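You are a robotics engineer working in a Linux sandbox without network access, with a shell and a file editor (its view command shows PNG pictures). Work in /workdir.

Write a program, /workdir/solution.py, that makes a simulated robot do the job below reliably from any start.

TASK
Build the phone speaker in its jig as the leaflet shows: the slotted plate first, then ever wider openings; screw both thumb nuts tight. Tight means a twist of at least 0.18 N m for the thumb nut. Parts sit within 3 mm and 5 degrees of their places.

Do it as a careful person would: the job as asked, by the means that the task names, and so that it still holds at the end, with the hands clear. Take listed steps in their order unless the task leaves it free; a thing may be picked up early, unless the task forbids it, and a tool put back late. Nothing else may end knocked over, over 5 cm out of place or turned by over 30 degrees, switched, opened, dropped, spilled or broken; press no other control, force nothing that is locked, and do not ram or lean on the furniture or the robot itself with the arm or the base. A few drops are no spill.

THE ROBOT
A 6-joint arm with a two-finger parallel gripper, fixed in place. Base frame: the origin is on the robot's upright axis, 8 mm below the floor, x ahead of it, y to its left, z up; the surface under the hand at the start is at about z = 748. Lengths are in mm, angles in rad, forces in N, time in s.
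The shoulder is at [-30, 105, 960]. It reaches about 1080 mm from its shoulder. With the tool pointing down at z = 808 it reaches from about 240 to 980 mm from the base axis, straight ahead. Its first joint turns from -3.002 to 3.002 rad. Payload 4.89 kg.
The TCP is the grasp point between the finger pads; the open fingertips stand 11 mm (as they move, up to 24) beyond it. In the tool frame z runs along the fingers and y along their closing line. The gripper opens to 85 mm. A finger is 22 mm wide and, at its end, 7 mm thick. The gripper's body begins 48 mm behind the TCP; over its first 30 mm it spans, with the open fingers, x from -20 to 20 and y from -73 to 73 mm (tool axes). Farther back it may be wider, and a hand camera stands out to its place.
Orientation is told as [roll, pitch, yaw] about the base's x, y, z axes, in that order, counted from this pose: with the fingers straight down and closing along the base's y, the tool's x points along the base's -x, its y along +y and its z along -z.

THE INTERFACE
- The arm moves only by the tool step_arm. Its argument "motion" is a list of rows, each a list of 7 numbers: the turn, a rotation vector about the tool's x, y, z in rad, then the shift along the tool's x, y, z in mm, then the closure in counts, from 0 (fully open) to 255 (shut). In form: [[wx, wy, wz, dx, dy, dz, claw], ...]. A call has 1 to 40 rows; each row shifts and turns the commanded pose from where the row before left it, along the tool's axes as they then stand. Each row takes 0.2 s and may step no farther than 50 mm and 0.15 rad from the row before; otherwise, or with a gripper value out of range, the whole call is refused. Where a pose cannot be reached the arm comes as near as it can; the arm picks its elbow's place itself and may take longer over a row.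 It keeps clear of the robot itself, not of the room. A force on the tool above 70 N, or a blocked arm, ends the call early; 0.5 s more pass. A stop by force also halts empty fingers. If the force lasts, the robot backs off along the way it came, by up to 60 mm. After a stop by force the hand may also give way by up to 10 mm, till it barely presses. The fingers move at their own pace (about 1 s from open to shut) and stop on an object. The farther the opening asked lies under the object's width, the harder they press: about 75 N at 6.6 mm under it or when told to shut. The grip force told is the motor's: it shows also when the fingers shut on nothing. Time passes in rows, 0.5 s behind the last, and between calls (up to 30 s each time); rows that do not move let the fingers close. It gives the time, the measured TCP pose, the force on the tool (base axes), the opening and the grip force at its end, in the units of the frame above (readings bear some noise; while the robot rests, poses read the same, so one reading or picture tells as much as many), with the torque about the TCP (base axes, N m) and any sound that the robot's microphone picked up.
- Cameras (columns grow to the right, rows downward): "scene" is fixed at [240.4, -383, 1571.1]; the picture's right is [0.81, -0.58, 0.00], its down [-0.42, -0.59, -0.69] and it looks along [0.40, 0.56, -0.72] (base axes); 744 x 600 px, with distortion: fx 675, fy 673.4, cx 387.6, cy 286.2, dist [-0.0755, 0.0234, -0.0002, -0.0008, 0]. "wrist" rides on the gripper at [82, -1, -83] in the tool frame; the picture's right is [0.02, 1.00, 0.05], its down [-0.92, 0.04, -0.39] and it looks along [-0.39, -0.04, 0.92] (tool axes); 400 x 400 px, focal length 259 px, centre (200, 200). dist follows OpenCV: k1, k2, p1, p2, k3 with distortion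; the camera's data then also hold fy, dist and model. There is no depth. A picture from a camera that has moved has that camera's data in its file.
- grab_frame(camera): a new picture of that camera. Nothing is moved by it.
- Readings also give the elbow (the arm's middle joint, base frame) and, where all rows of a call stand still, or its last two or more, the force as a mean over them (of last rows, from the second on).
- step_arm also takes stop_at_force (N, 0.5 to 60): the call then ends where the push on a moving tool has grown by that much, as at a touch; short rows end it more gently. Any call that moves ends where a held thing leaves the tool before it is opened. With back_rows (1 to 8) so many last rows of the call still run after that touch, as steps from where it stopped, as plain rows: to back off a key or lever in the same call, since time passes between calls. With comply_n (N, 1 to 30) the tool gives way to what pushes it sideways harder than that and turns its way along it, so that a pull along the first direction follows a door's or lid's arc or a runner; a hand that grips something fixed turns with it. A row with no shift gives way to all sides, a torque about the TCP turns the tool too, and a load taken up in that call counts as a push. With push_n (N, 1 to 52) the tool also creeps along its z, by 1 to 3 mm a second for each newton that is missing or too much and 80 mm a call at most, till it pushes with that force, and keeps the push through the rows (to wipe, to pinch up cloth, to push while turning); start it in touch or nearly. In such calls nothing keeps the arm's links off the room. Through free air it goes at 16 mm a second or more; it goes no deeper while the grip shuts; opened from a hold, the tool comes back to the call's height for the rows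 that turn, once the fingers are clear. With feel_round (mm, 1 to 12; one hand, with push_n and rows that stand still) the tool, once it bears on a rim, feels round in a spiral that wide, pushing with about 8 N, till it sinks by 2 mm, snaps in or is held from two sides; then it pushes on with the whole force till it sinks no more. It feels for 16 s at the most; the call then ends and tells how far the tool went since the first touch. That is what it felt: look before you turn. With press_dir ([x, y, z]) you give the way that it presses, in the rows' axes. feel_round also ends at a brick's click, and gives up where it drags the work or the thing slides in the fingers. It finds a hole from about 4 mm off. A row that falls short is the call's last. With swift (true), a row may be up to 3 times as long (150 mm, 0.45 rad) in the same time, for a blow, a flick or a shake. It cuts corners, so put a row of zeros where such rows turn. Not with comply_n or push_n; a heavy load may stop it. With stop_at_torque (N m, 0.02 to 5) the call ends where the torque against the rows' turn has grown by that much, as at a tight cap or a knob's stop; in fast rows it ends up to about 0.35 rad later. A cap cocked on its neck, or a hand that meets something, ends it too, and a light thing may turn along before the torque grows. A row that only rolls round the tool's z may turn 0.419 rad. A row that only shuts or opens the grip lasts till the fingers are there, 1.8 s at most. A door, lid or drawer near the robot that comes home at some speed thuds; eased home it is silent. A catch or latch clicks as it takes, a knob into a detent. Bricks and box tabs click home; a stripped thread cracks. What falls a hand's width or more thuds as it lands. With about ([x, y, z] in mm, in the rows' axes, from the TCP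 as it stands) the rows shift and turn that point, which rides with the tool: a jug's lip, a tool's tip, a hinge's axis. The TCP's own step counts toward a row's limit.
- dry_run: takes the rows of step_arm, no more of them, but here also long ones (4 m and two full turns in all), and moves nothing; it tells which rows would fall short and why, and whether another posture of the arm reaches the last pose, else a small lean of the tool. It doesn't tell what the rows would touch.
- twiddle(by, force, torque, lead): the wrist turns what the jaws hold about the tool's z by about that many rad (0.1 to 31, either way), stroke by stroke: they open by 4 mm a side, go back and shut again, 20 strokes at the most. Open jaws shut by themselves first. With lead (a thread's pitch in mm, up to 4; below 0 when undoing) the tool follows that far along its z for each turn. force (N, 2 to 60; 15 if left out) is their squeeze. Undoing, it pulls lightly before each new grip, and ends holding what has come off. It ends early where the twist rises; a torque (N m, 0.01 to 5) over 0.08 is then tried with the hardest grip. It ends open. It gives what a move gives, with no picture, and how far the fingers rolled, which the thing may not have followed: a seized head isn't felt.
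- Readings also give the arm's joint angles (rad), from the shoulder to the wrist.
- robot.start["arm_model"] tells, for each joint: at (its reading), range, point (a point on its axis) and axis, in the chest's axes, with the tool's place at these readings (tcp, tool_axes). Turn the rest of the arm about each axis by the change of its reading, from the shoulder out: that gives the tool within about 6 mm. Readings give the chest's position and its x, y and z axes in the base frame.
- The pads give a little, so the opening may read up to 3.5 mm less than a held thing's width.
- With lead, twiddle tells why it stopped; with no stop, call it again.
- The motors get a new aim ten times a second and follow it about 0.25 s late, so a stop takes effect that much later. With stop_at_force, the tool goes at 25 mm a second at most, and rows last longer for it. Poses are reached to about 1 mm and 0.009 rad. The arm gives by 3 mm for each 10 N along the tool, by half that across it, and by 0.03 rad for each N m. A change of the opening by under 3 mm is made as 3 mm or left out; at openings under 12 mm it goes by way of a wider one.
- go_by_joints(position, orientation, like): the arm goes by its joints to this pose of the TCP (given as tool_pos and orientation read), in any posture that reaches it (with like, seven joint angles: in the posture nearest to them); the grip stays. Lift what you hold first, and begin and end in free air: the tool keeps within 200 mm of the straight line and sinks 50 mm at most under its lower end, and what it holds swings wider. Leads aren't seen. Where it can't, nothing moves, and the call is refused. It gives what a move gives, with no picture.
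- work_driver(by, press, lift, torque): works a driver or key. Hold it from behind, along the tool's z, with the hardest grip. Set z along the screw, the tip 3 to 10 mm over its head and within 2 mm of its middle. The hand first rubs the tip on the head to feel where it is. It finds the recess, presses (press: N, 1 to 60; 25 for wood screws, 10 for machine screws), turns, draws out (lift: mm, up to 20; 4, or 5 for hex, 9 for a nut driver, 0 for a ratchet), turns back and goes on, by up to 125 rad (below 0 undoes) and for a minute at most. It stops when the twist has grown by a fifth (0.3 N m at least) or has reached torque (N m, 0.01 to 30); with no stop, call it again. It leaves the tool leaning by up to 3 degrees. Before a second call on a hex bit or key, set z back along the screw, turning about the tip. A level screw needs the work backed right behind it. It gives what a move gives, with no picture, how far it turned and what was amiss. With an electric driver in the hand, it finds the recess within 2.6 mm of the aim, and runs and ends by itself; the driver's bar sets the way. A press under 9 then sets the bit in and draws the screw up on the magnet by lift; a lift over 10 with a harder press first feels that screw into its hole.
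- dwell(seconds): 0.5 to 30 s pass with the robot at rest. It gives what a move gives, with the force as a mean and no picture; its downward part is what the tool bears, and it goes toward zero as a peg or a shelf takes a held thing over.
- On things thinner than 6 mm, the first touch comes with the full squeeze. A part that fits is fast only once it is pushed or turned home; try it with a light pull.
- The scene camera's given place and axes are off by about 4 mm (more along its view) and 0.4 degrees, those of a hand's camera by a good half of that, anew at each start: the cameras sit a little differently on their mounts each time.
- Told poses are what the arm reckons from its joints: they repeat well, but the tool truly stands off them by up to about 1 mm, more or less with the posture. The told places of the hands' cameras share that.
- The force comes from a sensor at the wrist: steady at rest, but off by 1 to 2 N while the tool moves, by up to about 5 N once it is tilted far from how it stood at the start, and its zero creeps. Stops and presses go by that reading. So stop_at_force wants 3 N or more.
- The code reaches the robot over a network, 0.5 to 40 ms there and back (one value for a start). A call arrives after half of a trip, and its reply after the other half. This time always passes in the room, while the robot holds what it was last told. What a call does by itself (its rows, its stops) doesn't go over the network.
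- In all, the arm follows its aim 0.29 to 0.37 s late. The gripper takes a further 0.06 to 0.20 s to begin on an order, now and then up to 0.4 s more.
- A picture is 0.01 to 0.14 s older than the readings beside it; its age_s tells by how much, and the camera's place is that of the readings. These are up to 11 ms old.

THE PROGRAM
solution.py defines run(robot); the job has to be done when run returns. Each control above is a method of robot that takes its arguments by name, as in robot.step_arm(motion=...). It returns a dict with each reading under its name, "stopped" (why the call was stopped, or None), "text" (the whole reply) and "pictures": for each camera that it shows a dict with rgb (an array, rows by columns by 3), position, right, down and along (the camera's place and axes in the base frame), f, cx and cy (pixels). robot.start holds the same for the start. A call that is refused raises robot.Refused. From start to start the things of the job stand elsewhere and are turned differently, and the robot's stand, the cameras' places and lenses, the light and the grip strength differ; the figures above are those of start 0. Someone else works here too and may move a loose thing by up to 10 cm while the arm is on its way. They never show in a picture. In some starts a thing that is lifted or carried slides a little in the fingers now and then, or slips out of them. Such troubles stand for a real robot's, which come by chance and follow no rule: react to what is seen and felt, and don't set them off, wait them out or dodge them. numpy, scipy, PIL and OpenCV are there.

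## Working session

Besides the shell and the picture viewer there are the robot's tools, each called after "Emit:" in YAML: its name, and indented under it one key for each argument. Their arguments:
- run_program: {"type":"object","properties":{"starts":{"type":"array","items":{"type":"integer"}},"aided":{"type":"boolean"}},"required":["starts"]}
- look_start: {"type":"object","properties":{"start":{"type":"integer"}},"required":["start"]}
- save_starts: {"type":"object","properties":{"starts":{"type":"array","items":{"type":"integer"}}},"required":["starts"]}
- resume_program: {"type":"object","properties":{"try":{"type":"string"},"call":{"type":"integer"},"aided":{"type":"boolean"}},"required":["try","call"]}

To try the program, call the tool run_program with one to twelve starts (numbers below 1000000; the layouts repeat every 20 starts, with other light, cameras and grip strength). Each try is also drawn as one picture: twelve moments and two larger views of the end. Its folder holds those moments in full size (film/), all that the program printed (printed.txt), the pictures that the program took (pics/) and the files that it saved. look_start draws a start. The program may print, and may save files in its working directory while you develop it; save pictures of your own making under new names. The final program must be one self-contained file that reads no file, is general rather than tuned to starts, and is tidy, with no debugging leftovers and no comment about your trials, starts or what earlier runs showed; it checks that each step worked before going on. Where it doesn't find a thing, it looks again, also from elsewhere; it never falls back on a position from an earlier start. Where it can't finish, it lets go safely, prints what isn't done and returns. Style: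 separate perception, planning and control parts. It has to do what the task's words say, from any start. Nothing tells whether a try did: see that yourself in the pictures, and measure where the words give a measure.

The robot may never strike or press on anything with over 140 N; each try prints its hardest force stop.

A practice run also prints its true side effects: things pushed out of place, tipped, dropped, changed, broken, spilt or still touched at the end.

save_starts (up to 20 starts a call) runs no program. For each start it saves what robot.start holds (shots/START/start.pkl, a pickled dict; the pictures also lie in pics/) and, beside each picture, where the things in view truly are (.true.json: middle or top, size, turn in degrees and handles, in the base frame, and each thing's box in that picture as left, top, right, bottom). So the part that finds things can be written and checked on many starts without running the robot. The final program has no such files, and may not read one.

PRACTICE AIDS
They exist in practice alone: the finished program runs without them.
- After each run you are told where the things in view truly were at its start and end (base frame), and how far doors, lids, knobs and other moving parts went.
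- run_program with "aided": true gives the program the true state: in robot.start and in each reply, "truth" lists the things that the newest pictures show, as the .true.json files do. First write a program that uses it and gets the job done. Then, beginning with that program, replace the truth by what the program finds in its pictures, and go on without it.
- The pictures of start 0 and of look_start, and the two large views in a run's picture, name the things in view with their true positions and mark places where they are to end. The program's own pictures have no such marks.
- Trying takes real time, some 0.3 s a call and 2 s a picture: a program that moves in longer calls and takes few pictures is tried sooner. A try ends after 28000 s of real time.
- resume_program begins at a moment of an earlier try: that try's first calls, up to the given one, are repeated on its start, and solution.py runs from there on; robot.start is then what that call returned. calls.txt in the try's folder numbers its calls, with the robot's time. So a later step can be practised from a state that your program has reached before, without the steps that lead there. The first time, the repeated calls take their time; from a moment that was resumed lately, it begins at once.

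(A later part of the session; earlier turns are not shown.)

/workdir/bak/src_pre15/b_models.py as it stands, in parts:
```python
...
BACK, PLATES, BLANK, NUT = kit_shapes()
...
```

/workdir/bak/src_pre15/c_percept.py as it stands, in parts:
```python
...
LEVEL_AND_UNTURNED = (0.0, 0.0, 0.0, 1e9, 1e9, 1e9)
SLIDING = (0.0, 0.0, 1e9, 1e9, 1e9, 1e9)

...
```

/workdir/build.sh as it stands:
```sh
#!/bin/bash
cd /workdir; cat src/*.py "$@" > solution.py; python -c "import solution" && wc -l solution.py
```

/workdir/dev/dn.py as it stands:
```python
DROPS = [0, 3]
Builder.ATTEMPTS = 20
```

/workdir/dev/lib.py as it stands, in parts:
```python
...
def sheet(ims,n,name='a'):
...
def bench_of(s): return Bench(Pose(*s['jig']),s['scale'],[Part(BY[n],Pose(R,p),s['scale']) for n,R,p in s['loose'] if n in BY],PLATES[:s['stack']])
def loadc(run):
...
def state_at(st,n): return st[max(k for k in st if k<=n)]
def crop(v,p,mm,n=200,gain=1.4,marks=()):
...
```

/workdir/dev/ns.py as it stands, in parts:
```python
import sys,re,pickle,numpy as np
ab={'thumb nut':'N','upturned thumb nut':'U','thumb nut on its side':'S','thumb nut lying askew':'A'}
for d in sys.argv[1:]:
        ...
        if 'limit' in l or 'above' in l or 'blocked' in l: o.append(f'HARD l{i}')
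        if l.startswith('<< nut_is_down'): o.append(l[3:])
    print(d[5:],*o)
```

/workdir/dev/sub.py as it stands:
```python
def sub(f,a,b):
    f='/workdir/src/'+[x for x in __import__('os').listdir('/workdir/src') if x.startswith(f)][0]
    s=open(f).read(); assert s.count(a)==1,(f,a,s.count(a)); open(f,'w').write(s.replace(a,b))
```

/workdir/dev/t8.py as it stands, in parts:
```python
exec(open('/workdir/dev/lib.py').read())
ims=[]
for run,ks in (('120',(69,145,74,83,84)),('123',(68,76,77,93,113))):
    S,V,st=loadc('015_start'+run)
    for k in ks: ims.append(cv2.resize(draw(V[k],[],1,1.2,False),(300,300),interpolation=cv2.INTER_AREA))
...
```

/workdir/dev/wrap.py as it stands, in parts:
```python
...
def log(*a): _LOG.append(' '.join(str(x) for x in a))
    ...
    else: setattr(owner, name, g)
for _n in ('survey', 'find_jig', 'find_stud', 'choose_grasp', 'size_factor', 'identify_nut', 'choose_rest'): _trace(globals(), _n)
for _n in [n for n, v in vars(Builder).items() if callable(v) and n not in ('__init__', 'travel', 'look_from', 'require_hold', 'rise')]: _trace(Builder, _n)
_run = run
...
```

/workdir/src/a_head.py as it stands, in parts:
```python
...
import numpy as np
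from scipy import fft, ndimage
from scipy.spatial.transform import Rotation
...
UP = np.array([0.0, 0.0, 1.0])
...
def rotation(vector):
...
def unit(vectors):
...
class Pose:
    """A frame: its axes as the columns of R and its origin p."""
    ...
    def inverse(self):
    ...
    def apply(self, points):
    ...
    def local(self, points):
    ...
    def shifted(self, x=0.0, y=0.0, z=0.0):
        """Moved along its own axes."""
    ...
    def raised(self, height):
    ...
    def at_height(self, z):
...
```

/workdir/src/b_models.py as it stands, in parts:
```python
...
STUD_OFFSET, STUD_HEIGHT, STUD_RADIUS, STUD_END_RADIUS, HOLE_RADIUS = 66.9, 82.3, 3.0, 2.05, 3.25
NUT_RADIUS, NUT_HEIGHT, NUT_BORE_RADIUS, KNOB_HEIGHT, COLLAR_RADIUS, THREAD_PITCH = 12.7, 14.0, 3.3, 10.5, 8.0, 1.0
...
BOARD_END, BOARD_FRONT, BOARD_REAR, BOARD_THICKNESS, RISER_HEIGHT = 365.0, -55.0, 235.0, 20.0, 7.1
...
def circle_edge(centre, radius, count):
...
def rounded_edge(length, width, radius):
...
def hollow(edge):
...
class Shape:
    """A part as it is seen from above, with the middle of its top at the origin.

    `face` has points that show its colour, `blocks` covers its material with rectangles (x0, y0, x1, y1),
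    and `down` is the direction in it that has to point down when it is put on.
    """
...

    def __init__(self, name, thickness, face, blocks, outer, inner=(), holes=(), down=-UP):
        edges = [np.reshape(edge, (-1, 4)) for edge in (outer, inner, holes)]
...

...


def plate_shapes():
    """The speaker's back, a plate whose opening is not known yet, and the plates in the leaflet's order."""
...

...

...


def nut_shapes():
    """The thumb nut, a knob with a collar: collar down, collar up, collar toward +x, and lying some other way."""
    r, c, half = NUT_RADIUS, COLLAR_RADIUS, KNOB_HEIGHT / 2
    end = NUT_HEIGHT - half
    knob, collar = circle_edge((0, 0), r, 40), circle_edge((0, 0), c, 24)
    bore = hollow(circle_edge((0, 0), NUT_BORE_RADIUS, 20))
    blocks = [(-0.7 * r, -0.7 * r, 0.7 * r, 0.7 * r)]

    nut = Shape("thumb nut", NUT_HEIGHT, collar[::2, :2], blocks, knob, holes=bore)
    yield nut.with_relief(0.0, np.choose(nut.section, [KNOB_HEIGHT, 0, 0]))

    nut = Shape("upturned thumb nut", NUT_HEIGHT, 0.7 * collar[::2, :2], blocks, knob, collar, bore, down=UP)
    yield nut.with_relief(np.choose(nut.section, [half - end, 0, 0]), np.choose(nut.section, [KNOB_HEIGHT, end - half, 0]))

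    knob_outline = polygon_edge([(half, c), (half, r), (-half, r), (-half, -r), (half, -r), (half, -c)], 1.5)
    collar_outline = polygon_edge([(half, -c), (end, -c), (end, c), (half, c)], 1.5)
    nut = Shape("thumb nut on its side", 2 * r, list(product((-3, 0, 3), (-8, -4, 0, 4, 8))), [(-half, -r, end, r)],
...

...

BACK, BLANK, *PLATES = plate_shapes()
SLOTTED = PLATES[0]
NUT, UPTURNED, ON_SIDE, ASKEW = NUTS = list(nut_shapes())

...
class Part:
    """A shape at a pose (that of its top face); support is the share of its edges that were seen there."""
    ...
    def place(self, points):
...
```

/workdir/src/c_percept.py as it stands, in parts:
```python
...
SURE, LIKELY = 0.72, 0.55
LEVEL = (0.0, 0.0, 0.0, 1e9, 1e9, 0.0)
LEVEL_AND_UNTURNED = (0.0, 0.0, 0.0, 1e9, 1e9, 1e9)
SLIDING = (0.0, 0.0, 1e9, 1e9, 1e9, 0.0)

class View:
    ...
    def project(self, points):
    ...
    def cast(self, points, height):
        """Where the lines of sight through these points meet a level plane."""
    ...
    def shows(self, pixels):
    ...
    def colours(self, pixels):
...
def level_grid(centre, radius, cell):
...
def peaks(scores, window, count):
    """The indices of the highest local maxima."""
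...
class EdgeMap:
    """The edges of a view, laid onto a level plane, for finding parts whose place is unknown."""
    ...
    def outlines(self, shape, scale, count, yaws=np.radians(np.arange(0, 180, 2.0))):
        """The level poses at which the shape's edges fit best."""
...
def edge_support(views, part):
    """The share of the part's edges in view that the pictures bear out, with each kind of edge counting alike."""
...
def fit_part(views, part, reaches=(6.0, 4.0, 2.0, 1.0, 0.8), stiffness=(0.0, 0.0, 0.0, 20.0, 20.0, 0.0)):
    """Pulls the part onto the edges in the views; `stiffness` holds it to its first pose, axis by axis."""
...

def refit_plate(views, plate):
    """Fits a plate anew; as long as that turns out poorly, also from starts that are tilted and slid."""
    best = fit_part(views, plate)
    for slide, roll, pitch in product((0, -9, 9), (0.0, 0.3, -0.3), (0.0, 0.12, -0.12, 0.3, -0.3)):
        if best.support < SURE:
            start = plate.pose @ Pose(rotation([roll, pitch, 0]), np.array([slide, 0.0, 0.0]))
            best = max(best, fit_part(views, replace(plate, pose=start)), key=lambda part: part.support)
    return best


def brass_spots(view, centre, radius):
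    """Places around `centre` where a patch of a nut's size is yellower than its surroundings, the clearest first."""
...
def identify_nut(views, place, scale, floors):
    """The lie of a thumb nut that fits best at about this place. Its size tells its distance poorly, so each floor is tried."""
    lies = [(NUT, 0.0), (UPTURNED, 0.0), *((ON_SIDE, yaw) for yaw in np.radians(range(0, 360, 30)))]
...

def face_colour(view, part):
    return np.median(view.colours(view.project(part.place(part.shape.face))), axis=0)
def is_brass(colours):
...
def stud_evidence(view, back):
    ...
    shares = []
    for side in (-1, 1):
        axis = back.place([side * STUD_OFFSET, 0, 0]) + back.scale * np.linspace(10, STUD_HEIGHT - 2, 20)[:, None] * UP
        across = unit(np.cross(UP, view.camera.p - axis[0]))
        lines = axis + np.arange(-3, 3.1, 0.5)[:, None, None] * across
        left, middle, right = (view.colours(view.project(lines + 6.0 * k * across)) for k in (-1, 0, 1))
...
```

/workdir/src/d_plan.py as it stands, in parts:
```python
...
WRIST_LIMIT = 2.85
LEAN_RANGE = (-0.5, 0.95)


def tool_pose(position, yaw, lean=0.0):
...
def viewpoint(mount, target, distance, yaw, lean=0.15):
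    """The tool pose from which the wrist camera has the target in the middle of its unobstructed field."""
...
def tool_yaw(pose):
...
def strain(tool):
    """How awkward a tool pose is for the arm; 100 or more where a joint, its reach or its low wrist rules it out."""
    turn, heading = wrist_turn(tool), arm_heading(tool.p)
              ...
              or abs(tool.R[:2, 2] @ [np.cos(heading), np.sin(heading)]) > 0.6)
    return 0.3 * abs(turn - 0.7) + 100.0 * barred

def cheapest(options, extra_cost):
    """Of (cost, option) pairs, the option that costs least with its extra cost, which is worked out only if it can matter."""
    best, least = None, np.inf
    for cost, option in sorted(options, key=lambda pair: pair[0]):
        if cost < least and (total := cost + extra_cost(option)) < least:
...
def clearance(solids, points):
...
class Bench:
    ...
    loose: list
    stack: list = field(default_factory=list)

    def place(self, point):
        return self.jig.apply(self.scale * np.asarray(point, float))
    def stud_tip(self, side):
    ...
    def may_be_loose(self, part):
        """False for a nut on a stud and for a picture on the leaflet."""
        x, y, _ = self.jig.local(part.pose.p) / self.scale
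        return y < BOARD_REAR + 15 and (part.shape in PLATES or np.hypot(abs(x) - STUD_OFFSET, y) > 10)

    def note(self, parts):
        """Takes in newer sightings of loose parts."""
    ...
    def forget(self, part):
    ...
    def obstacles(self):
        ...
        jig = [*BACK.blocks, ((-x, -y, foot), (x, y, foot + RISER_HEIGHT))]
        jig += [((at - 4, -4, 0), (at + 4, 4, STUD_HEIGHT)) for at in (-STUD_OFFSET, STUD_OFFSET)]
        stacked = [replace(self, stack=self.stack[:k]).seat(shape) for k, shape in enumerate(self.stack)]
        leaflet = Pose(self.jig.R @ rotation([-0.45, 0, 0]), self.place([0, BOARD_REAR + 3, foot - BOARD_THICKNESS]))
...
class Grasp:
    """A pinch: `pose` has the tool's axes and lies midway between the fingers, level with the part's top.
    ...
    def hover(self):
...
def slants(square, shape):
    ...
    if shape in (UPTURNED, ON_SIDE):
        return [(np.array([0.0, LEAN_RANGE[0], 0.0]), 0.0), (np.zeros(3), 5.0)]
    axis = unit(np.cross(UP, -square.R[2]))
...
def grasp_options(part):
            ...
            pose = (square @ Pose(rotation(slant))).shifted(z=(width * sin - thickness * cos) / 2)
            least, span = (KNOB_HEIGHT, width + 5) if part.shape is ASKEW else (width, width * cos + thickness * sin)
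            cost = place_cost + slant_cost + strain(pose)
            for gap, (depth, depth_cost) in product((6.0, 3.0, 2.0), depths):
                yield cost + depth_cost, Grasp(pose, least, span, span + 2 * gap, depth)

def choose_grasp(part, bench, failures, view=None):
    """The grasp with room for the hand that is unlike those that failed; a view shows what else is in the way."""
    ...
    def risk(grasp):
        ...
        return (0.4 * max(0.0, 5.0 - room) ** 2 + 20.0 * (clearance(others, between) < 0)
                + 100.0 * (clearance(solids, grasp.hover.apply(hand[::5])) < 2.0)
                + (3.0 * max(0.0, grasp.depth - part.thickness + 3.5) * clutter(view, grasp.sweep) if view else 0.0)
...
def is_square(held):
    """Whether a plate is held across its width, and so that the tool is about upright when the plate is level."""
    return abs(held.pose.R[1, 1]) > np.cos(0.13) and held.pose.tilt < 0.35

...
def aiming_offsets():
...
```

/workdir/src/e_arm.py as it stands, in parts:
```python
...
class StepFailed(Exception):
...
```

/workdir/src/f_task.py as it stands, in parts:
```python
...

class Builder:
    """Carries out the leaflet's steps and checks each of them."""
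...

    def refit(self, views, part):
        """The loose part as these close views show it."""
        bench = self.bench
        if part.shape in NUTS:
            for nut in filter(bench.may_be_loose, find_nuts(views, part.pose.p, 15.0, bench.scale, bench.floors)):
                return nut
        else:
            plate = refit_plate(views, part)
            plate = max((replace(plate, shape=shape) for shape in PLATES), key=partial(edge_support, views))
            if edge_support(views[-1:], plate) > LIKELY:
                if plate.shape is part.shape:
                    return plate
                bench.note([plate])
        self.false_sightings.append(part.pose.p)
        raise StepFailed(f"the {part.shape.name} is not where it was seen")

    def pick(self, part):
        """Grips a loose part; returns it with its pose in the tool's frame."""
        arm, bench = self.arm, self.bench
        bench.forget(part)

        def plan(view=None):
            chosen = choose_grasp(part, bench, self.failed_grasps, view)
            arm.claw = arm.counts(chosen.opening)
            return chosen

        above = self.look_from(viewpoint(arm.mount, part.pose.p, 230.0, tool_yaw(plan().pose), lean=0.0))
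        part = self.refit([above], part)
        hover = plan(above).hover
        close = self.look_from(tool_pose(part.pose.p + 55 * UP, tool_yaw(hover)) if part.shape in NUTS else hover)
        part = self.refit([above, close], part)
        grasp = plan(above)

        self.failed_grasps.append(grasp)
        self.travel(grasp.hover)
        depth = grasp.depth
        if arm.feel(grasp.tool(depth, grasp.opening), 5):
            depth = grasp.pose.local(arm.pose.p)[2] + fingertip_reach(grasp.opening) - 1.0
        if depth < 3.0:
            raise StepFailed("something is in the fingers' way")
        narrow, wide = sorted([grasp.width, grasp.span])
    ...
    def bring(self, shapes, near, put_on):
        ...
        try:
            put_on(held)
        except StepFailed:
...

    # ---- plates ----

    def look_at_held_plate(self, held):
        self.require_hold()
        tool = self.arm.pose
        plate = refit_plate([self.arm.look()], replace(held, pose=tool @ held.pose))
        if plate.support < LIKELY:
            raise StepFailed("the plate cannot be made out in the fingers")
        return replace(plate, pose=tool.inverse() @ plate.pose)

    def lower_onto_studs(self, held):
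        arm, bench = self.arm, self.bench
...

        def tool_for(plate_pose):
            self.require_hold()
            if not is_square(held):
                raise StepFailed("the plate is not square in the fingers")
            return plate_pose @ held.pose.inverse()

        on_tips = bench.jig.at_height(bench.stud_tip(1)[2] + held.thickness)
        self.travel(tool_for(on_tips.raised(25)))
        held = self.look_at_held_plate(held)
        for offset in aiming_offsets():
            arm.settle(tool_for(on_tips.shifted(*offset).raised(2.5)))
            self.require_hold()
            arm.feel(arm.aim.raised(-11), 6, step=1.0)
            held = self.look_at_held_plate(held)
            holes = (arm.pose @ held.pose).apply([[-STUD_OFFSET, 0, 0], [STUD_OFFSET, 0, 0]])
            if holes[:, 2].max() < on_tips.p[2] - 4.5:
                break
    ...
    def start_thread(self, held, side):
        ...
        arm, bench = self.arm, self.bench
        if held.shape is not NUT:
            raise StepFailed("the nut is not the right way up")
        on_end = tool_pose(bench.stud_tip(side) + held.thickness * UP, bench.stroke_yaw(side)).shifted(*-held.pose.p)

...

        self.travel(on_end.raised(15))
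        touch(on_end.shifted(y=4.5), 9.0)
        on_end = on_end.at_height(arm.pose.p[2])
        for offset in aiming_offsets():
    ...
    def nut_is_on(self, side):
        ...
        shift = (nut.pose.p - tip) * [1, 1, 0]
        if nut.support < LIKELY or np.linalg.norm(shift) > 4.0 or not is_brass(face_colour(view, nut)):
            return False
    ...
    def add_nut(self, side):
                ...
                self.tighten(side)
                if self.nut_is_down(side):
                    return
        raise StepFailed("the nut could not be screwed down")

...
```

View /workdir/dev/a.png

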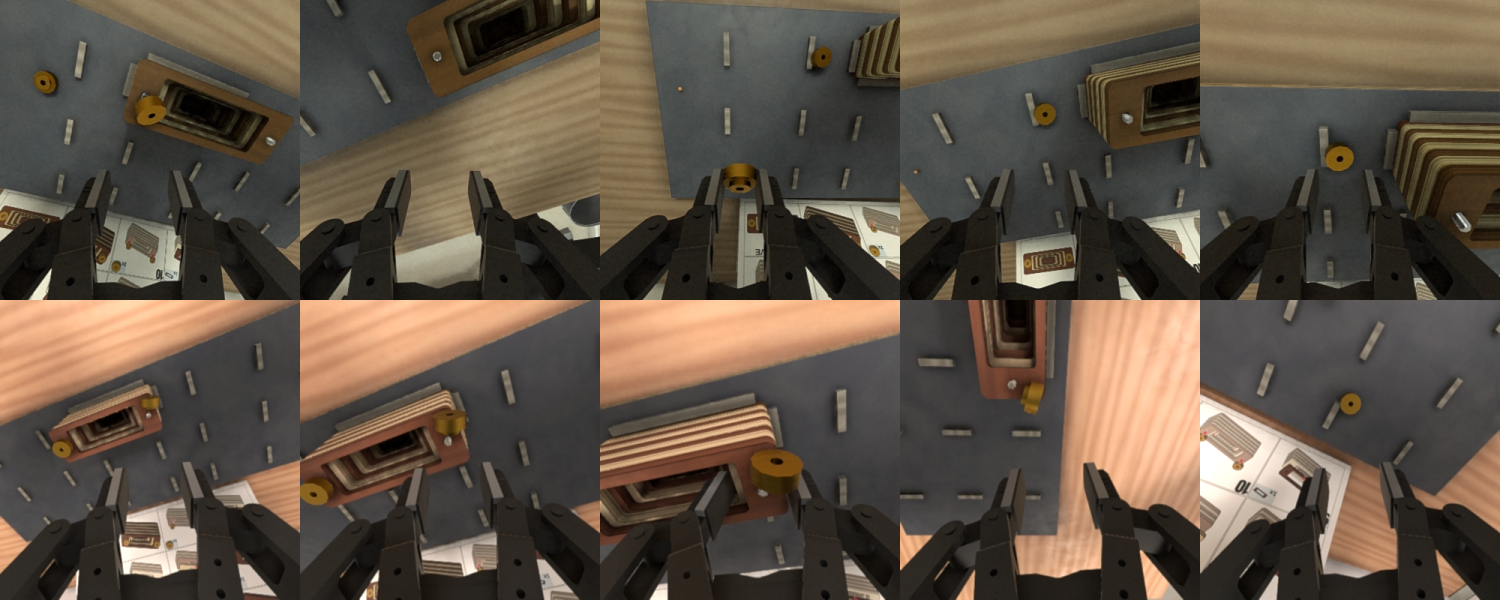

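```bash
cd /workdir && python - <<'E'
exec(open('dev/sub.py').read())
sub('a','from scipy import fft, ndimage','from scipy import fft, ndimage, optimize, special')
s=open('src/b_models.py').read()
a=s.index('def nut_shapes'); b=s.index('BACK, BLANK')
s=s[:a]+'''def nut_shapes():
    """The thumb nut, a knob with a collar: collar down, collar up, collar toward +x, and tilted with either face up."""
    r, half = NUT_RADIUS, KNOB_HEIGHT / 2
    knob, collar = circle_edge((0, 0), r, 40), circle_edge((0, 0), COLLAR_RADIUS, 24)
    bore = hollow(circle_edge((0, 0), NUT_BORE_RADIUS, 20))
    face, blocks = collar[::2, :2], [(-0.7 * r, -0.7 * r, 0.7 * r, 0.7 * r)]
    step = NUT_HEIGHT - KNOB_HEIGHT
    return [Shape("thumb nut", NUT_HEIGHT, face, blocks, knob, holes=bore, walls=(KNOB_HEIGHT, 0)),
            Shape("upturned thumb nut", NUT_HEIGHT, 0.7 * face, blocks, knob, collar, bore,
                  walls=(KNOB_HEIGHT, step), outer_level=-step, down=UP),
            Shape("thumb nut on its side", 2 * r, 0.5 * face, [(-half, -r, half + step, r)],
                  rounded_edge(KNOB_HEIGHT, 2 * r, 1.0), down=(1, 0, 0)),
            Shape("tilted thumb nut", NUT_HEIGHT, face, blocks, knob)]


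'''+s[b:]
a=s.index('    def __init__(self, name'); b=s.index('def plate_shapes')
s=s[:a]+'''    def __init__(self, name, thickness, face, blocks, outer, inner=(), holes=(), walls=None, outer_level=0.0, down=-UP):
        edges = [np.reshape(edge, (-1, 4)) for edge in (outer, inner, holes)]
        rows = np.vstack(edges)
        self.name, self.thickness, self.down = name, thickness, np.array(down)
        self.face = np.pad(np.array(face, float), ((0, 0), (0, 1)))
        self.blocks = [((x0, y0, -thickness), (x1, y1, 0.0)) for x0, y0, x1, y1 in blocks]
        self.section = np.repeat(np.arange(3), [len(edge) for edge in edges])
        self.points = np.column_stack([rows[:, :2], outer_level * (self.section == self.OUTER)])
        self.normals = np.pad(rows[:, 2:], ((0, 0), (0, 1)))
        self.walls = np.choose(self.section, [*(walls or (thickness, thickness)), 0.0])


'''+s[b:]
s=s.replace('NUTS = list(nut_shapes())','NUTS = nut_shapes()').replace('''    and `down` is the direction in it that has to point down when it is put on.''','''    `walls` tells how far the walls go down from the outer and the inner edge, and `down` is the direction
    in the part that has to point down when it is put on.''')
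open('src/b_models.py','w').write(s)

s=open('src/c_percept.py').read()
a=s.index('def brass_spots'); b=s.index('def face_colour')
s=s[:a]+'''def yellowness(colours):
    red, green, blue = np.moveaxis(colours + 8.0, -1, 0)
    return np.log(np.minimum(red, green) / blue)


def brass_spots(view, centre, radius):
    """Places around `centre` where a patch of a nut's size is yellower than its surroundings, the clearest first."""
    places = level_grid(centre, radius + 30.0, 2.0)
    pixels = view.project(places)
    yellow = yellowness(view.colours(pixels))
    ring = np.hypot(*np.mgrid[-15:16, -15:16]).round() == 15
    lead = ndimage.median_filter(yellow, 7) - ndimage.percentile_filter(yellow, 85, footprint=ring)
    lead = cv2.GaussianBlur(lead * ndimage.binary_erosion(view.shows(pixels), iterations=5), (0, 0), 1.5)
    return [places[row + 15, column + 15] for row, column in peaks(lead[15:-15, 15:-15], 15, 6)]


class BrassPatch:
    """The lines of sight around a brass spot, each with how surely it meets brass."""

    def __init__(self, view, spot):
        self.camera, self.sight = view.camera.p, unit(spot - view.camera.p)
        axes = np.linalg.svd(self.sight[None])[2][1:]
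        self.across = circle_edge((0, 0), 1.0, 32)[:, :2] @ axes
        offsets = level_grid(np.zeros(3), 32.0, 1.3)[..., :2].reshape(-1, 2)
        radii = np.linalg.norm(offsets, axis=1)
        pixels = view.project(spot + offsets @ axes)
        yellow = yellowness(view.colours(pixels))
        brass, ground = np.median(yellow[radii < 7]), np.percentile(yellow[radii > 27], 75)
        used = view.shows(pixels) & (radii < 32)
        self.rays = unit(spot + offsets[used] @ axes - self.camera)
        self.brass = special.expit(12 * ((yellow[used] - ground) / max(brass - ground, 0.1) - 0.5))

    def cover(self, middle, axis, scale):
        """How surely each line of sight meets a nut whose knob has this middle and whose collar points along the axis."""
        offsets = (self.camera + (middle - self.camera) @ self.sight * self.rays - middle) @ self.across.T / scale
        along = self.across @ axis
        radial = np.sqrt(np.maximum(1 - along ** 2, 0))
        knob = NUT_RADIUS * radial + KNOB_HEIGHT / 2 * abs(along)
        collar = COLLAR_RADIUS * radial + (NUT_HEIGHT - KNOB_HEIGHT / 2) * np.maximum(along, 0)
        return special.expit(2 * np.maximum((knob - offsets).min(axis=1), (collar - offsets).min(axis=1)))


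def fit_tumbled_nut(patches, place, scale):
    """The nut, lying any way, whose silhouettes match the patches best; support is their overlap."""
    def misfit(state):
        return np.concatenate([*(patch.cover(place + state[:3], unit(state[3:]), scale) - patch.brass for patch in patches),
                               0.02 * state[:3], [np.linalg.norm(state[3:]) - 15.0]])

    sideways = [np.eye(3) - np.outer(patch.sight, patch.sight) for patch in patches]
    shift = np.linalg.solve(sum(sideways) + 1e-3 * np.eye(3), sum(m @ (patch.camera - place) for m, patch in zip(sideways, patches)))
    axes = [unit(np.array([x, y, z])) for x, y, _, _ in circle_edge((0, 0), 1.0, 6) for z in (0.0, -1.5)]
    best = min((optimize.least_squares(misfit, [*shift, *15.0 * axis], max_nfev=25, ftol=1e-3) for axis in axes), key=lambda fit: fit.cost)
    middle, axis = place + best.x[:3], unit(best.x[3:])
    overlap = 1 - 2 * best.cost / sum(patch.brass.sum() for patch in patches)
    level = unit(np.cross(UP + [1e-6, 0, 0], axis))
    if abs(axis[2]) < 0.65:
        return Part(ON_SIDE, Pose(np.column_stack([axis, level, np.cross(axis, level)]), middle).shifted(z=scale * NUT_RADIUS), scale, overlap)
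    top = axis * np.sign(axis[2])
    return Part(TILTED, Pose(np.column_stack([np.cross(level, top), level, top]), middle).shifted(z=scale * KNOB_HEIGHT / 2), scale, overlap)


def fit_flat_nut(views, place, scale, floors):
    """The nut, lying on either face, that fits best at about this place. Its size tells its distance poorly, so each floor is tried."""
    found = []
    for floor, shape in product(floors, (NUT, UPTURNED)):
        start = Pose(p=views[0].cast(place, floor + scale * KNOB_HEIGHT)).at_height(floor + scale * NUT_HEIGHT)
        found.append(fit_part(views, Part(shape, start, scale), (4.0, 2.0, 1.0, 0.8), SLIDING))
    return max(found, key=lambda nut: nut.support)


def find_nuts(views, centre, radius, scale, floors):
    """The thumb nuts that the views show around a place."""
    spots = brass_spots(views[0], centre, radius)
    for spot in spots:
        nut = fit_flat_nut(views, spot, scale, floors)
        if nut.support < SURE:
            seen = [[spot], *(brass_spots(view, spot, 40.0) for view in views[1:])]
            if all(seen):
                nut = fit_tumbled_nut([BrassPatch(view, places[0]) for view, places in zip(views, seen)], spot, scale)
        if nut.support >= SURE:
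            yield nut
    for ring in EdgeMap(views[0], centre, radius + NUT_RADIUS).outlines(NUT, scale, 4, yaws=[0.0]):
        if all(np.linalg.norm(ring.p - spot) > 20 for spot in spots):
            nut = fit_flat_nut(views, ring.p, scale, floors)
            if nut.support >= SURE and is_brass(face_colour(views[0], nut)):
                yield nut


'''+s[b:]
open('src/c_percept.py','w').write(s)
sub('c','SLIDING = (0.0, 0.0, 1e9, 1e9, 1e9, 0.0)','SLIDING = (0.0, 0.0, 1e9, 1e9, 1e9, 1e9)')
sub('c','LEVEL_AND_UNTURNED = (0.0, 0.0, 0.0, 1e9, 1e9, 1e9)\n','')
sub('b','ON_SIDE, ASKEW','ON_SIDE, TILTED')
sub('d','''            least, span = (KNOB_HEIGHT, width + 5) if part.shape is ASKEW else (width, width * cos + thickness * sin)
''','''            span = width * cos + thickness * sin
''')
sub('d','Grasp(pose, least, span','Grasp(pose, width, span')
E
cat > dev/t9.py <<'E'
exec(open('/workdir/dev/lib.py').read())
ims=[]
def wire(n):
    P=n.pose
    if n.shape is ON_SIDE: P=P.shifted(z=-n.scale*12.7)@Pose(rotation([0,-np.pi/2,0]))
    elif n.shape is UPTURNED: P=P.shifted(z=-n.scale*8.75)@Pose(rotation([0,np.pi,0]))
    else: P=P.shifted(z=-n.scale*5.25)
    c=circle_edge((0,0),1,16)[:,:2]
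    return P.apply(n.scale*np.vstack([np.c_[r*c,np.full(16,z)] for r,z in ((12.7,5.25),(12.7,-5.25),(8,-8.75))]))
for run,ks in (('120',(69,78,83,113,143,196)),('121',(78,94,129,173)),('122',(75,119)),('123',(76,93,98))):
    S,V,st=loadc('015_start'+run)
    for k in ks:
        b=bench_of(state_at(st,S[k][0])); aim=V[k].camera.apply(230*unit(np.array([0,-.25,1])))
        t=min((t for t in S[k][3] if t['name']=='thumb nut'),key=lambda t:np.linalg.norm((t['centre']-aim)[:2])); c=np.array(t['centre'],float); print(run,k,end=' '); t0=time.time()
        for vs in ([V[k-1]],[V[k]],V[k:k+2]):
            ctr=vs[0].cast(c,b.board_height+10) if len(vs)==1 else c
            n=next(iter(find_nuts(vs,ctr,40.,b.scale,b.floors)),None)
            if n is None: print('-',end=' | '); continue
            e=n.place([0,0,-n.shape.thickness/2])-c
            print('NUST'[NUTS.index(n.shape)],'s%.2f e%.0f,%.0f t%.0f y%.0f'%(n.support,np.hypot(*e[:2]),e[2],np.degrees(n.pose.tilt),np.degrees(n.pose.yaw)),end=' | ')
        print('%.1fs'%(time.time()-t0))
        ims+=[crop(V[j],c,22,140,1.5,marks=wire(n) if n else ()) for j in (k,k+1)]
sheet(ims,10)
E
python dev/t9.py
```

```text
120 69 T s0.92 e5,-23 t30 y138 | S s0.91 e3,-8 t24 y-129 | - | 1.2s
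120 78 S s0.97 e1,-38 t2 y53 | S s0.98 e5,-24 t9 y57 | S s0.88 e1,-2 t16 y55 | 1.9s
120 83 T s0.94 e2,-5 t13 y-54 | N s0.93 e1,-1 t0 y-0 | N s0.85 e1,-1 t0 y-0 | 0.4s
120 113 S s0.98 e25,-38 t11 y29 | S s0.98 e5,-27 t7 y22 | S s0.94 e0,-2 t11 y19 | 2.0s
120 143 S s0.84 e5,-34 t3 y-80 | S s0.91 e7,-23 t11 y-75 | S s0.91 e3,-3 t5 y-78 | 2.1s
120 196 S s0.82 e4,-30 t3 y-80 | S s0.90 e7,-25 t12 y-76 | S s0.89 e3,-2 t5 y-78 | 2.1s
121 78 S s0.98 e2,-36 t13 y52 | S s0.98 e7,-25 t6 y53 | S s0.95 e1,-3 t10 y56 | 1.8s
121 94 S s0.98 e7,-36 t0 y54 | S s0.99 e6,-20 t8 y52 | - | 0.8s
121 129 S s0.98 e5,-37 t3 y33 | S s0.98 e7,-21 t7 y29 | S s0.96 e1,-2 t11 y32 | 1.7s
121 173 S s0.98 e8,-26 t2 y31 | S s0.98 e21,-41 t37 y43 | - | 0.8s
122 75 S s0.98 e7,-31 t23 y79 | S s0.99 e4,-19 t16 y88 | S s0.96 e3,0 t11 y85 | 1.6s
122 119 - | S s0.98 e2,-18 t3 y84 | S s0.96 e2,-2 t7 y84 | 1.2s
123 76 S s0.97 e2,-33 t3 y-29 | S s0.96 e4,-14 t3 y-23 | S s0.93 e2,4 t12 y-29 | 1.7s
123 93 S s0.98 e12,-29 t1 y-22 | S s0.96 e3,-13 t5 y-26 | S s0.95 e2,0 t2 y-23 | 1.7s
123 98 - | N s0.98 e1,-0 t0 y-0 | N s1.00 e1,-0 t0 y-0 | 0.1s
```

View /workdir/dev/a.png

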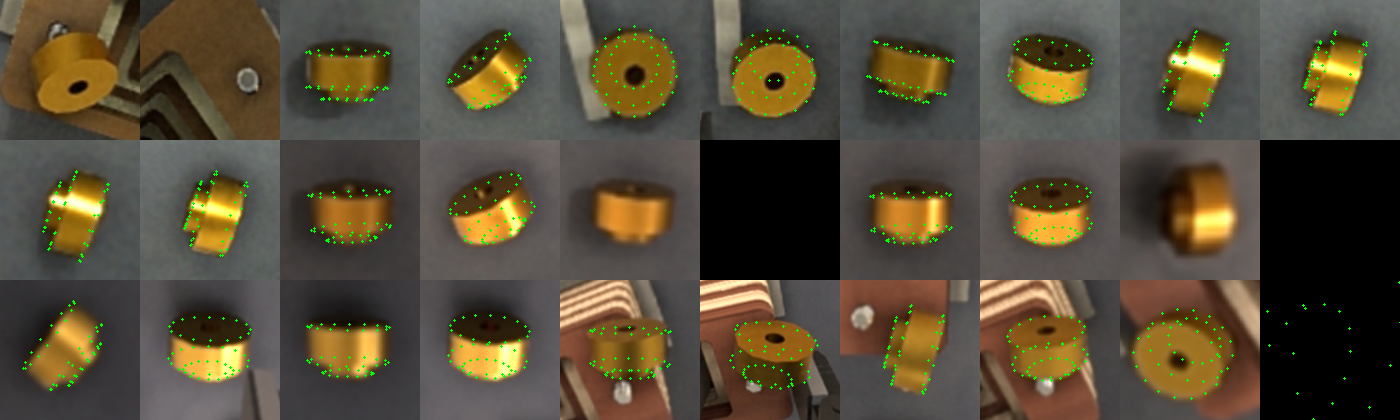

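```bash
cd /workdir && cat > dev/t10.py <<'E'
exec(open('/workdir/dev/lib.py').read())
src=open('/workdir/src/c_percept.py').read()
D=[]
for run,ks in (('120',(78,113,143)),('121',(78,129)),('122',(75,119)),('123',(76,93))):
    S,V,st=loadc('015_start'+run)
    for k in ks:
        b=bench_of(state_at(st,S[k][0])); aim=V[k].camera.apply(230*unit(np.array([0,-.25,1])))
        t=min((t for t in S[k][3] if t['name']=='thumb nut'),key=lambda t:np.linalg.norm((t['centre']-aim)[:2])); D.append((V[k:k+2],np.array(t['centre'],float),b))
for off,thr,k in ((8,.5,12),(8,.35,12),(8,.25,16),(3,.35,12),(3,.25,16)):
    exec(src.replace('colours + 8.0, -1, 0)',f'colours + {off}, -1, 0)').replace('expit(12 *',f'expit({k} *').replace('0.1) - 0.5))',f'0.1) - {thr}))'))
    R=[]
    for vs,c,b in D:
        n1=next(find_nuts(vs[:1],c,40.,b.scale,b.floors)); n=next(find_nuts(vs,c,40.,b.scale,b.floors))
        R.append([(n1.place([1.75,0,-12.7])-c)[2],np.linalg.norm(n.place([1.75,0,-12.7])-c),np.degrees(n.pose.tilt),n.support*100])
    print(off,thr,*np.array(R).T.round().astype(int))
E
python dev/t10.py
```

```text
8 0.5 [-24 -26 -24 -25 -20 -18 -17 -12 -11] [2 2 4 4 4 1 2 4 1] [16 11  5 10 11 11  7 12  2] [88 94 91 95 96 96 96 93 95]
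8 0.35 [-17 -16 -13 -14 -12  -6  -7  -6  -9] [2 1 2 3 3 1 2 5 1] [8 6 1 5 5 0 2 9 2] [96 98 96 98 98 98 98 94 96]
8 0.25 [-11 -10  -9  -7  -7   2  -1  -3  -5] [2 1 1 2 2 1 1 5 1] [4 3 2 2 2 2 1 7 5] [98 98 98 99 99 98 98 94 96]
3 0.35 [-17 -15 -12 -12 -11  -6  -6  -6  -9] [2 1 2 3 3 1 2 5 1] [8 6 1 4 4 1 1 9 3] [96 98 96 98 98 98 98 94 95]
3 0.25 [-12 -10  -8  -6  -6   2   0  -2  -5] [2 1 1 2 2 1 1 5 1] [3 3 2 1 1 3 1 6 6] [98 98 98 99 99 98 98 92 93]
```

```bash
cd /workdir && python - <<'E'
exec(open('dev/sub.py').read())
sub('c','np.percentile(yellow[radii > 27], 75)','np.percentile(yellow[radii > 27], 85)')
sub('c','special.expit(12 * ((yellow[used] - ground) / max(brass - ground, 0.1) - 0.5))','special.expit(16 * ((yellow[used] - ground) / max(brass - ground, 0.1) - 0.25))')
sub('c','''def refit_plate(views, plate):
    """Fits a plate anew; as long as that turns out poorly, also from starts that are tilted and slid."""
    best = fit_part(views, plate)
    for slide, roll, pitch in product((0, -9, 9), (0.0, 0.3, -0.3), (0.0, 0.12, -0.12, 0.3, -0.3)):
        if best.support < SURE:
            start = plate.pose @ Pose(rotation([roll, pitch, 0]), np.array([slide, 0.0, 0.0]))
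            best = max(best, fit_part(views, replace(plate, pose=start)), key=lambda part: part.support)
''','''def refit_part(views, part):
    """Fits a part anew; as long as that turns out poorly, also from starts that are tilted and slid."""
    best = fit_part(views, part)
    for slide, roll, pitch in product((0, -9, 9), (0.0, 0.3, -0.3), (0.0, 0.12, -0.12, 0.3, -0.3)):
        if best.support < SURE:
            start = part.pose @ Pose(rotation([roll, pitch, 0]), np.array([slide, 0.0, 0.0]))
            best = max(best, fit_part(views, replace(part, pose=start)), key=lambda fit: fit.support)
''')
sub('d','''    stack: list = field(default_factory=list)
''','''    stack: list = field(default_factory=list)
    screwed: list = field(default_factory=list)
''')
sub('d','''        """False for a nut on a stud and for a picture on the leaflet."""
        x, y, _ = self.jig.local(part.pose.p) / self.scale
        return y < BOARD_REAR + 15 and (part.shape in PLATES or np.hypot(abs(x) - STUD_OFFSET, y) > 10)
''','''        """False for a nut that is screwed on and for a picture on the leaflet."""
        x, y, z = self.jig.local(part.pose.p) / self.scale
        return y < BOARD_REAR + 15 and z > -60 and all(np.hypot(x - side * STUD_OFFSET, y) > 20 for side in self.screwed)
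''')
sub('d','''        jig += [((at - 4, -4, 0), (at + 4, 4, STUD_HEIGHT)) for at in (-STUD_OFFSET, STUD_OFFSET)]
''','''        for side in (-1, 1):
            radius, top = (NUT_RADIUS, STUD_HEIGHT + 7) if side in self.screwed else (4, STUD_HEIGHT)
            jig.append(((side * STUD_OFFSET - radius, -radius, 0), (side * STUD_OFFSET + radius, radius, top)))
''')
sub('d','''    """Of (cost, option) pairs, the option that costs least with its extra cost, which is worked out only if it can matter."""
    best, least = None, np.inf
''','''    """Of (cost, option) pairs, the option that costs least with its extra cost; None if all are barred."""
    best, least = None, BARRED
''')
sub('d','LEAN_RANGE = (-0.5, 0.95)\n','LEAN_RANGE = (-0.5, 0.95)\nBARRED = 1000.0\n')
sub('d','''; 100 or more where a joint, its reach or its low wrist rules it out."""''','''; a joint's range, its reach or a wrist too near the table bar it."""''')
sub('d','100.0 * barred','BARRED * barred')
sub('d','+ 100.0 * (clearance(solids, grasp.hover.apply(hand[::5])) < 2.0)','+ BARRED * (clearance(solids, grasp.hover.apply(hand)) < 2.0)')
sub('d','''        return [(np.array([0.0, LEAN_RANGE[0], 0.0]), 0.0), (np.zeros(3), 5.0)]''','''        return [(np.array([0.0, share * LEAN_RANGE[0], 0.0]), 5.0 * (1 - share)) for share in (1, 0, -1)]''')
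sub('d','''    """Whether a plate is held across its width, and so that the tool is about upright when the plate is level."""
    return''','''    """Whether a part is held so that it can be put on: a nut along the tool's axis, a plate across its width."""
    if held.shape in NUTS:
        return held.shape is NUT and held.pose.tilt < 0.11
    return''')

s=open('src/f_task.py').read()
a=s.index('    def refit('); b=s.index('        self.failed_grasps.append(grasp)')
s=s[:a]+'''    def refit(self, views, part):
        """The loose part as these close views show it."""
        bench = self.bench
        if part.shape in NUTS:
            steep = [view for view in views if unit(view.camera.p - part.pose.p)[2] > 0.6]
            for nut in filter(bench.may_be_loose, find_nuts(steep, part.pose.p, 35.0, bench.scale, bench.floors)):
                return nut
        else:
            plate = refit_part(views, part)
            plate = max((replace(plate, shape=shape) for shape in PLATES), key=partial(edge_support, views))
            if edge_support(views[-1:], plate) > LIKELY:
                if plate.shape is part.shape:
                    return plate
                bench.note([plate])
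        raise StepFailed(f"the {part.shape.name} is not where it was seen")

    def plan_grasp(self, part, view=None):
        grasp = choose_grasp(part, self.bench, self.failed_grasps, view)
        if grasp is None:
            raise StepFailed(f"there is no room for the hand at the {part.shape.name}")
        self.arm.claw = self.arm.counts(grasp.opening)
        return grasp

    def approach(self, part):
        """Looks at a loose part from ever nearer; returns it as it was seen last, and a grasp for it."""
        bench = self.bench
        above = viewpoint(self.arm.mount, part.pose.p, 230.0, tool_yaw(self.plan_grasp(part).pose), lean=0.0)
        above = above.at_height(max(above.p[2], bench.travel_height))
        views = [self.look_from(above)]
        part = self.refit(views, part)
        if part.pose.tilt > 0.15 or part.shape in (UPTURNED, ON_SIDE, TILTED):
            views.append(self.look_from(above.shifted(y=np.copysign(90, -above.local(bench.jig.p)[1]))))
            part = self.refit(views, part)
        views.append(self.look_from(self.plan_grasp(part, views[0]).hover))
        part = self.refit(views, part)
        return part, self.plan_grasp(part, views[0])

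    def pick(self, part):
        """Grips a loose part; returns it with its pose in the tool's frame."""
        arm, bench = self.arm, self.bench
        bench.forget(part)
        try:
            part, grasp = self.approach(part)
        except StepFailed:
            self.false_sightings.append(part.pose.p)
            raise
'''+s[b:]
open('src/f_task.py','w').write(s)
sub('f','''    # ---- plates ----

    def look_at_held_plate(self, held):
        self.require_hold()
        tool = self.arm.pose
        plate = refit_plate([self.arm.look()], replace(held, pose=tool @ held.pose))
        if plate.support < LIKELY:
            raise StepFailed("the plate cannot be made out in the fingers")
        return replace(plate, pose=tool.inverse() @ plate.pose)

''','''    def look_at_held(self, held):
        """The held part as it now sits in the fingers."""
        self.require_hold()
        tool = self.arm.pose
        seen = refit_part([self.arm.look()], replace(held, pose=tool @ held.pose))
        if seen.support < LIKELY:
            raise StepFailed("the part cannot be made out in the fingers")
        return require_square(replace(seen, pose=tool.inverse() @ seen.pose))

    # ---- plates ----

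''')
sub('f','''
        def tool_for(plate_pose):
            self.require_hold()
            if not is_square(held):
                raise StepFailed("the plate is not square in the fingers")
            return plate_pose @ held.pose.inverse()

        on_tips = bench.jig.at_height(bench.stud_tip(1)[2] + held.thickness)
        self.travel(tool_for(on_tips.raised(25)))
        held = self.look_at_held_plate(held)
        for offset in aiming_offsets():
            arm.settle(tool_for(on_tips.shifted(*offset).raised(2.5)))
            self.require_hold()
            arm.feel(arm.aim.raised(-11), 6, step=1.0)
            held = self.look_at_held_plate(held)
''','''        on_tips = bench.jig.at_height(bench.stud_tip(1)[2] + held.thickness)
        self.travel(on_tips.raised(25) @ held.pose.inverse())
        held = require_square(self.look_at_held(held))
        for offset in aiming_offsets():
            arm.settle(on_tips.shifted(*offset).raised(2.5) @ held.pose.inverse())
            self.require_hold()
            arm.feel(arm.aim.raised(-11), 6, step=1.0)
            held = self.look_at_held(held)
''')
sub('f','return require_square(replace(seen, pose=tool.inverse() @ seen.pose))','return replace(seen, pose=tool.inverse() @ seen.pose)')
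sub('f','            put_on(held)','            put_on(require_square(held))')
sub('f','''class Builder:''','''def require_square(held):
    if not is_square(held):
        raise StepFailed("the part does not sit square in the fingers")
    return held


class Builder:''')
sub('f','''        if held.shape is not NUT:
            raise StepFailed("the nut is not the right way up")
''','')
sub('f','''        self.travel(on_end.raised(15))
''','''        self.travel(on_end.raised(15))
        require_square(self.look_at_held(held))
''')
sub('f','''        if nut.support < LIKELY or np.linalg.norm(shift) > 4.0 or not is_brass(face_colour(view, nut)):''','''        if nut.support < LIKELY or np.linalg.norm(shift) > 4.0 or not brass_spots(view, nut.pose.p, 12.0):''')
sub('f','''                if self.nut_is_down(side):
''','''                if self.nut_is_down(side):
                    self.bench.screwed.append(side)
''')
E
sed -i "s/'identify_nut', /'fit_tumbled_nut', /" dev/wrap.py; sed -i "s/'require_hold', 'rise'/'require_hold', 'plan_grasp', 'approach', 'bring'/" dev/wrap.py
cat > dev/t11.py <<'E'
exec(open('/workdir/dev/lib.py').read())
for run in sorted(glob.glob('runs/01[25]_*')):
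    run=run[5:]; S,V,st=loadc(run); L=open(f'runs/{run}/log.txt').read().splitlines(); o=[]; neg=[]
    for i,l in enumerate(L):
        if l.startswith('>> nut_is_on'): side=int(l.split('[')[1][:-1])
        if l.startswith('<< nut_is_on'):
            k=int(L[i-1].split()[2]); b=bench_of(state_at(st,S[k][0]-1)); tip=b.stud_tip(side); v=V[k]
            n=fit_part([v],Part(NUT,Pose(p=tip+10*UP),b.scale),(4.,2.,1.,.8),LEVEL); sp=len(brass_spots(v,n.pose.p,12.))
            if 'True' in l: o.append('s%.2f z%.0f %d'%(n.support,n.pose.p[2]-tip[2],sp))
            else: neg.append((round(n.support,2),sp))
    print(run[-3:],' | '.join(o),'neg',max(neg,default=0),sum(x[1] for x in neg))
E
python dev/t11.py
```

```text
102  neg 0 0
104 s0.98 z11 1 | s1.00 z11 1 neg (0.42, 0) 0
105 s1.00 z12 1 | s0.98 z12 1 neg (0.57, 0) 0
106 s0.97 z13 1 | s0.93 z13 1 neg (0.43, 0) 0
108 s0.95 z12 1 | s0.98 z12 1 neg (0.4, 0) 0
109 s1.00 z11 1 | s0.98 z11 1 neg (0.43, 0) 0
110 s0.93 z12 1 | s0.97 z11 1 neg (0.42, 0) 0
111 s0.98 z10 1 neg (0.4, 0) 0
120 s1.00 z12 1 | s0.58 z7 0 | s0.57 z7 0 neg (0.53, 0) 1
121 s0.93 z12 1 neg (0.38, 0) 0
122 s1.00 z11 1 | s0.97 z11 1 neg (0.45, 0) 0
123 s0.98 z12 1 | s0.98 z12 1 neg (0.48, 0) 6
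```

```bash
cd /workdir && python - <<'E'
exec(open('dev/sub.py').read())
sub('f','if nut.support < LIKELY or np.linalg.norm(shift)','if nut.support < SURE or np.linalg.norm(shift)')
s=open('dev/ns.py').read().replace("'thumb nut lying askew':'A'","'tilted thumb nut':'T'").replace("if l.startswith('<< nut_is_down')","if l.startswith('<< choose_rest'): o.append('put;')\n        if l.startswith('<< look_at_held'): o.append('H'+re.sub(' +',' ',l[26:]).replace('yaw','').replace('rv',''))\n        if l.startswith('<< nut_is_down')")
open('dev/ns.py','w').write(s)
E
./build.sh dev/drop.py dev/dn.py dev/wrap.py
```

```text
1672 solution.py
```

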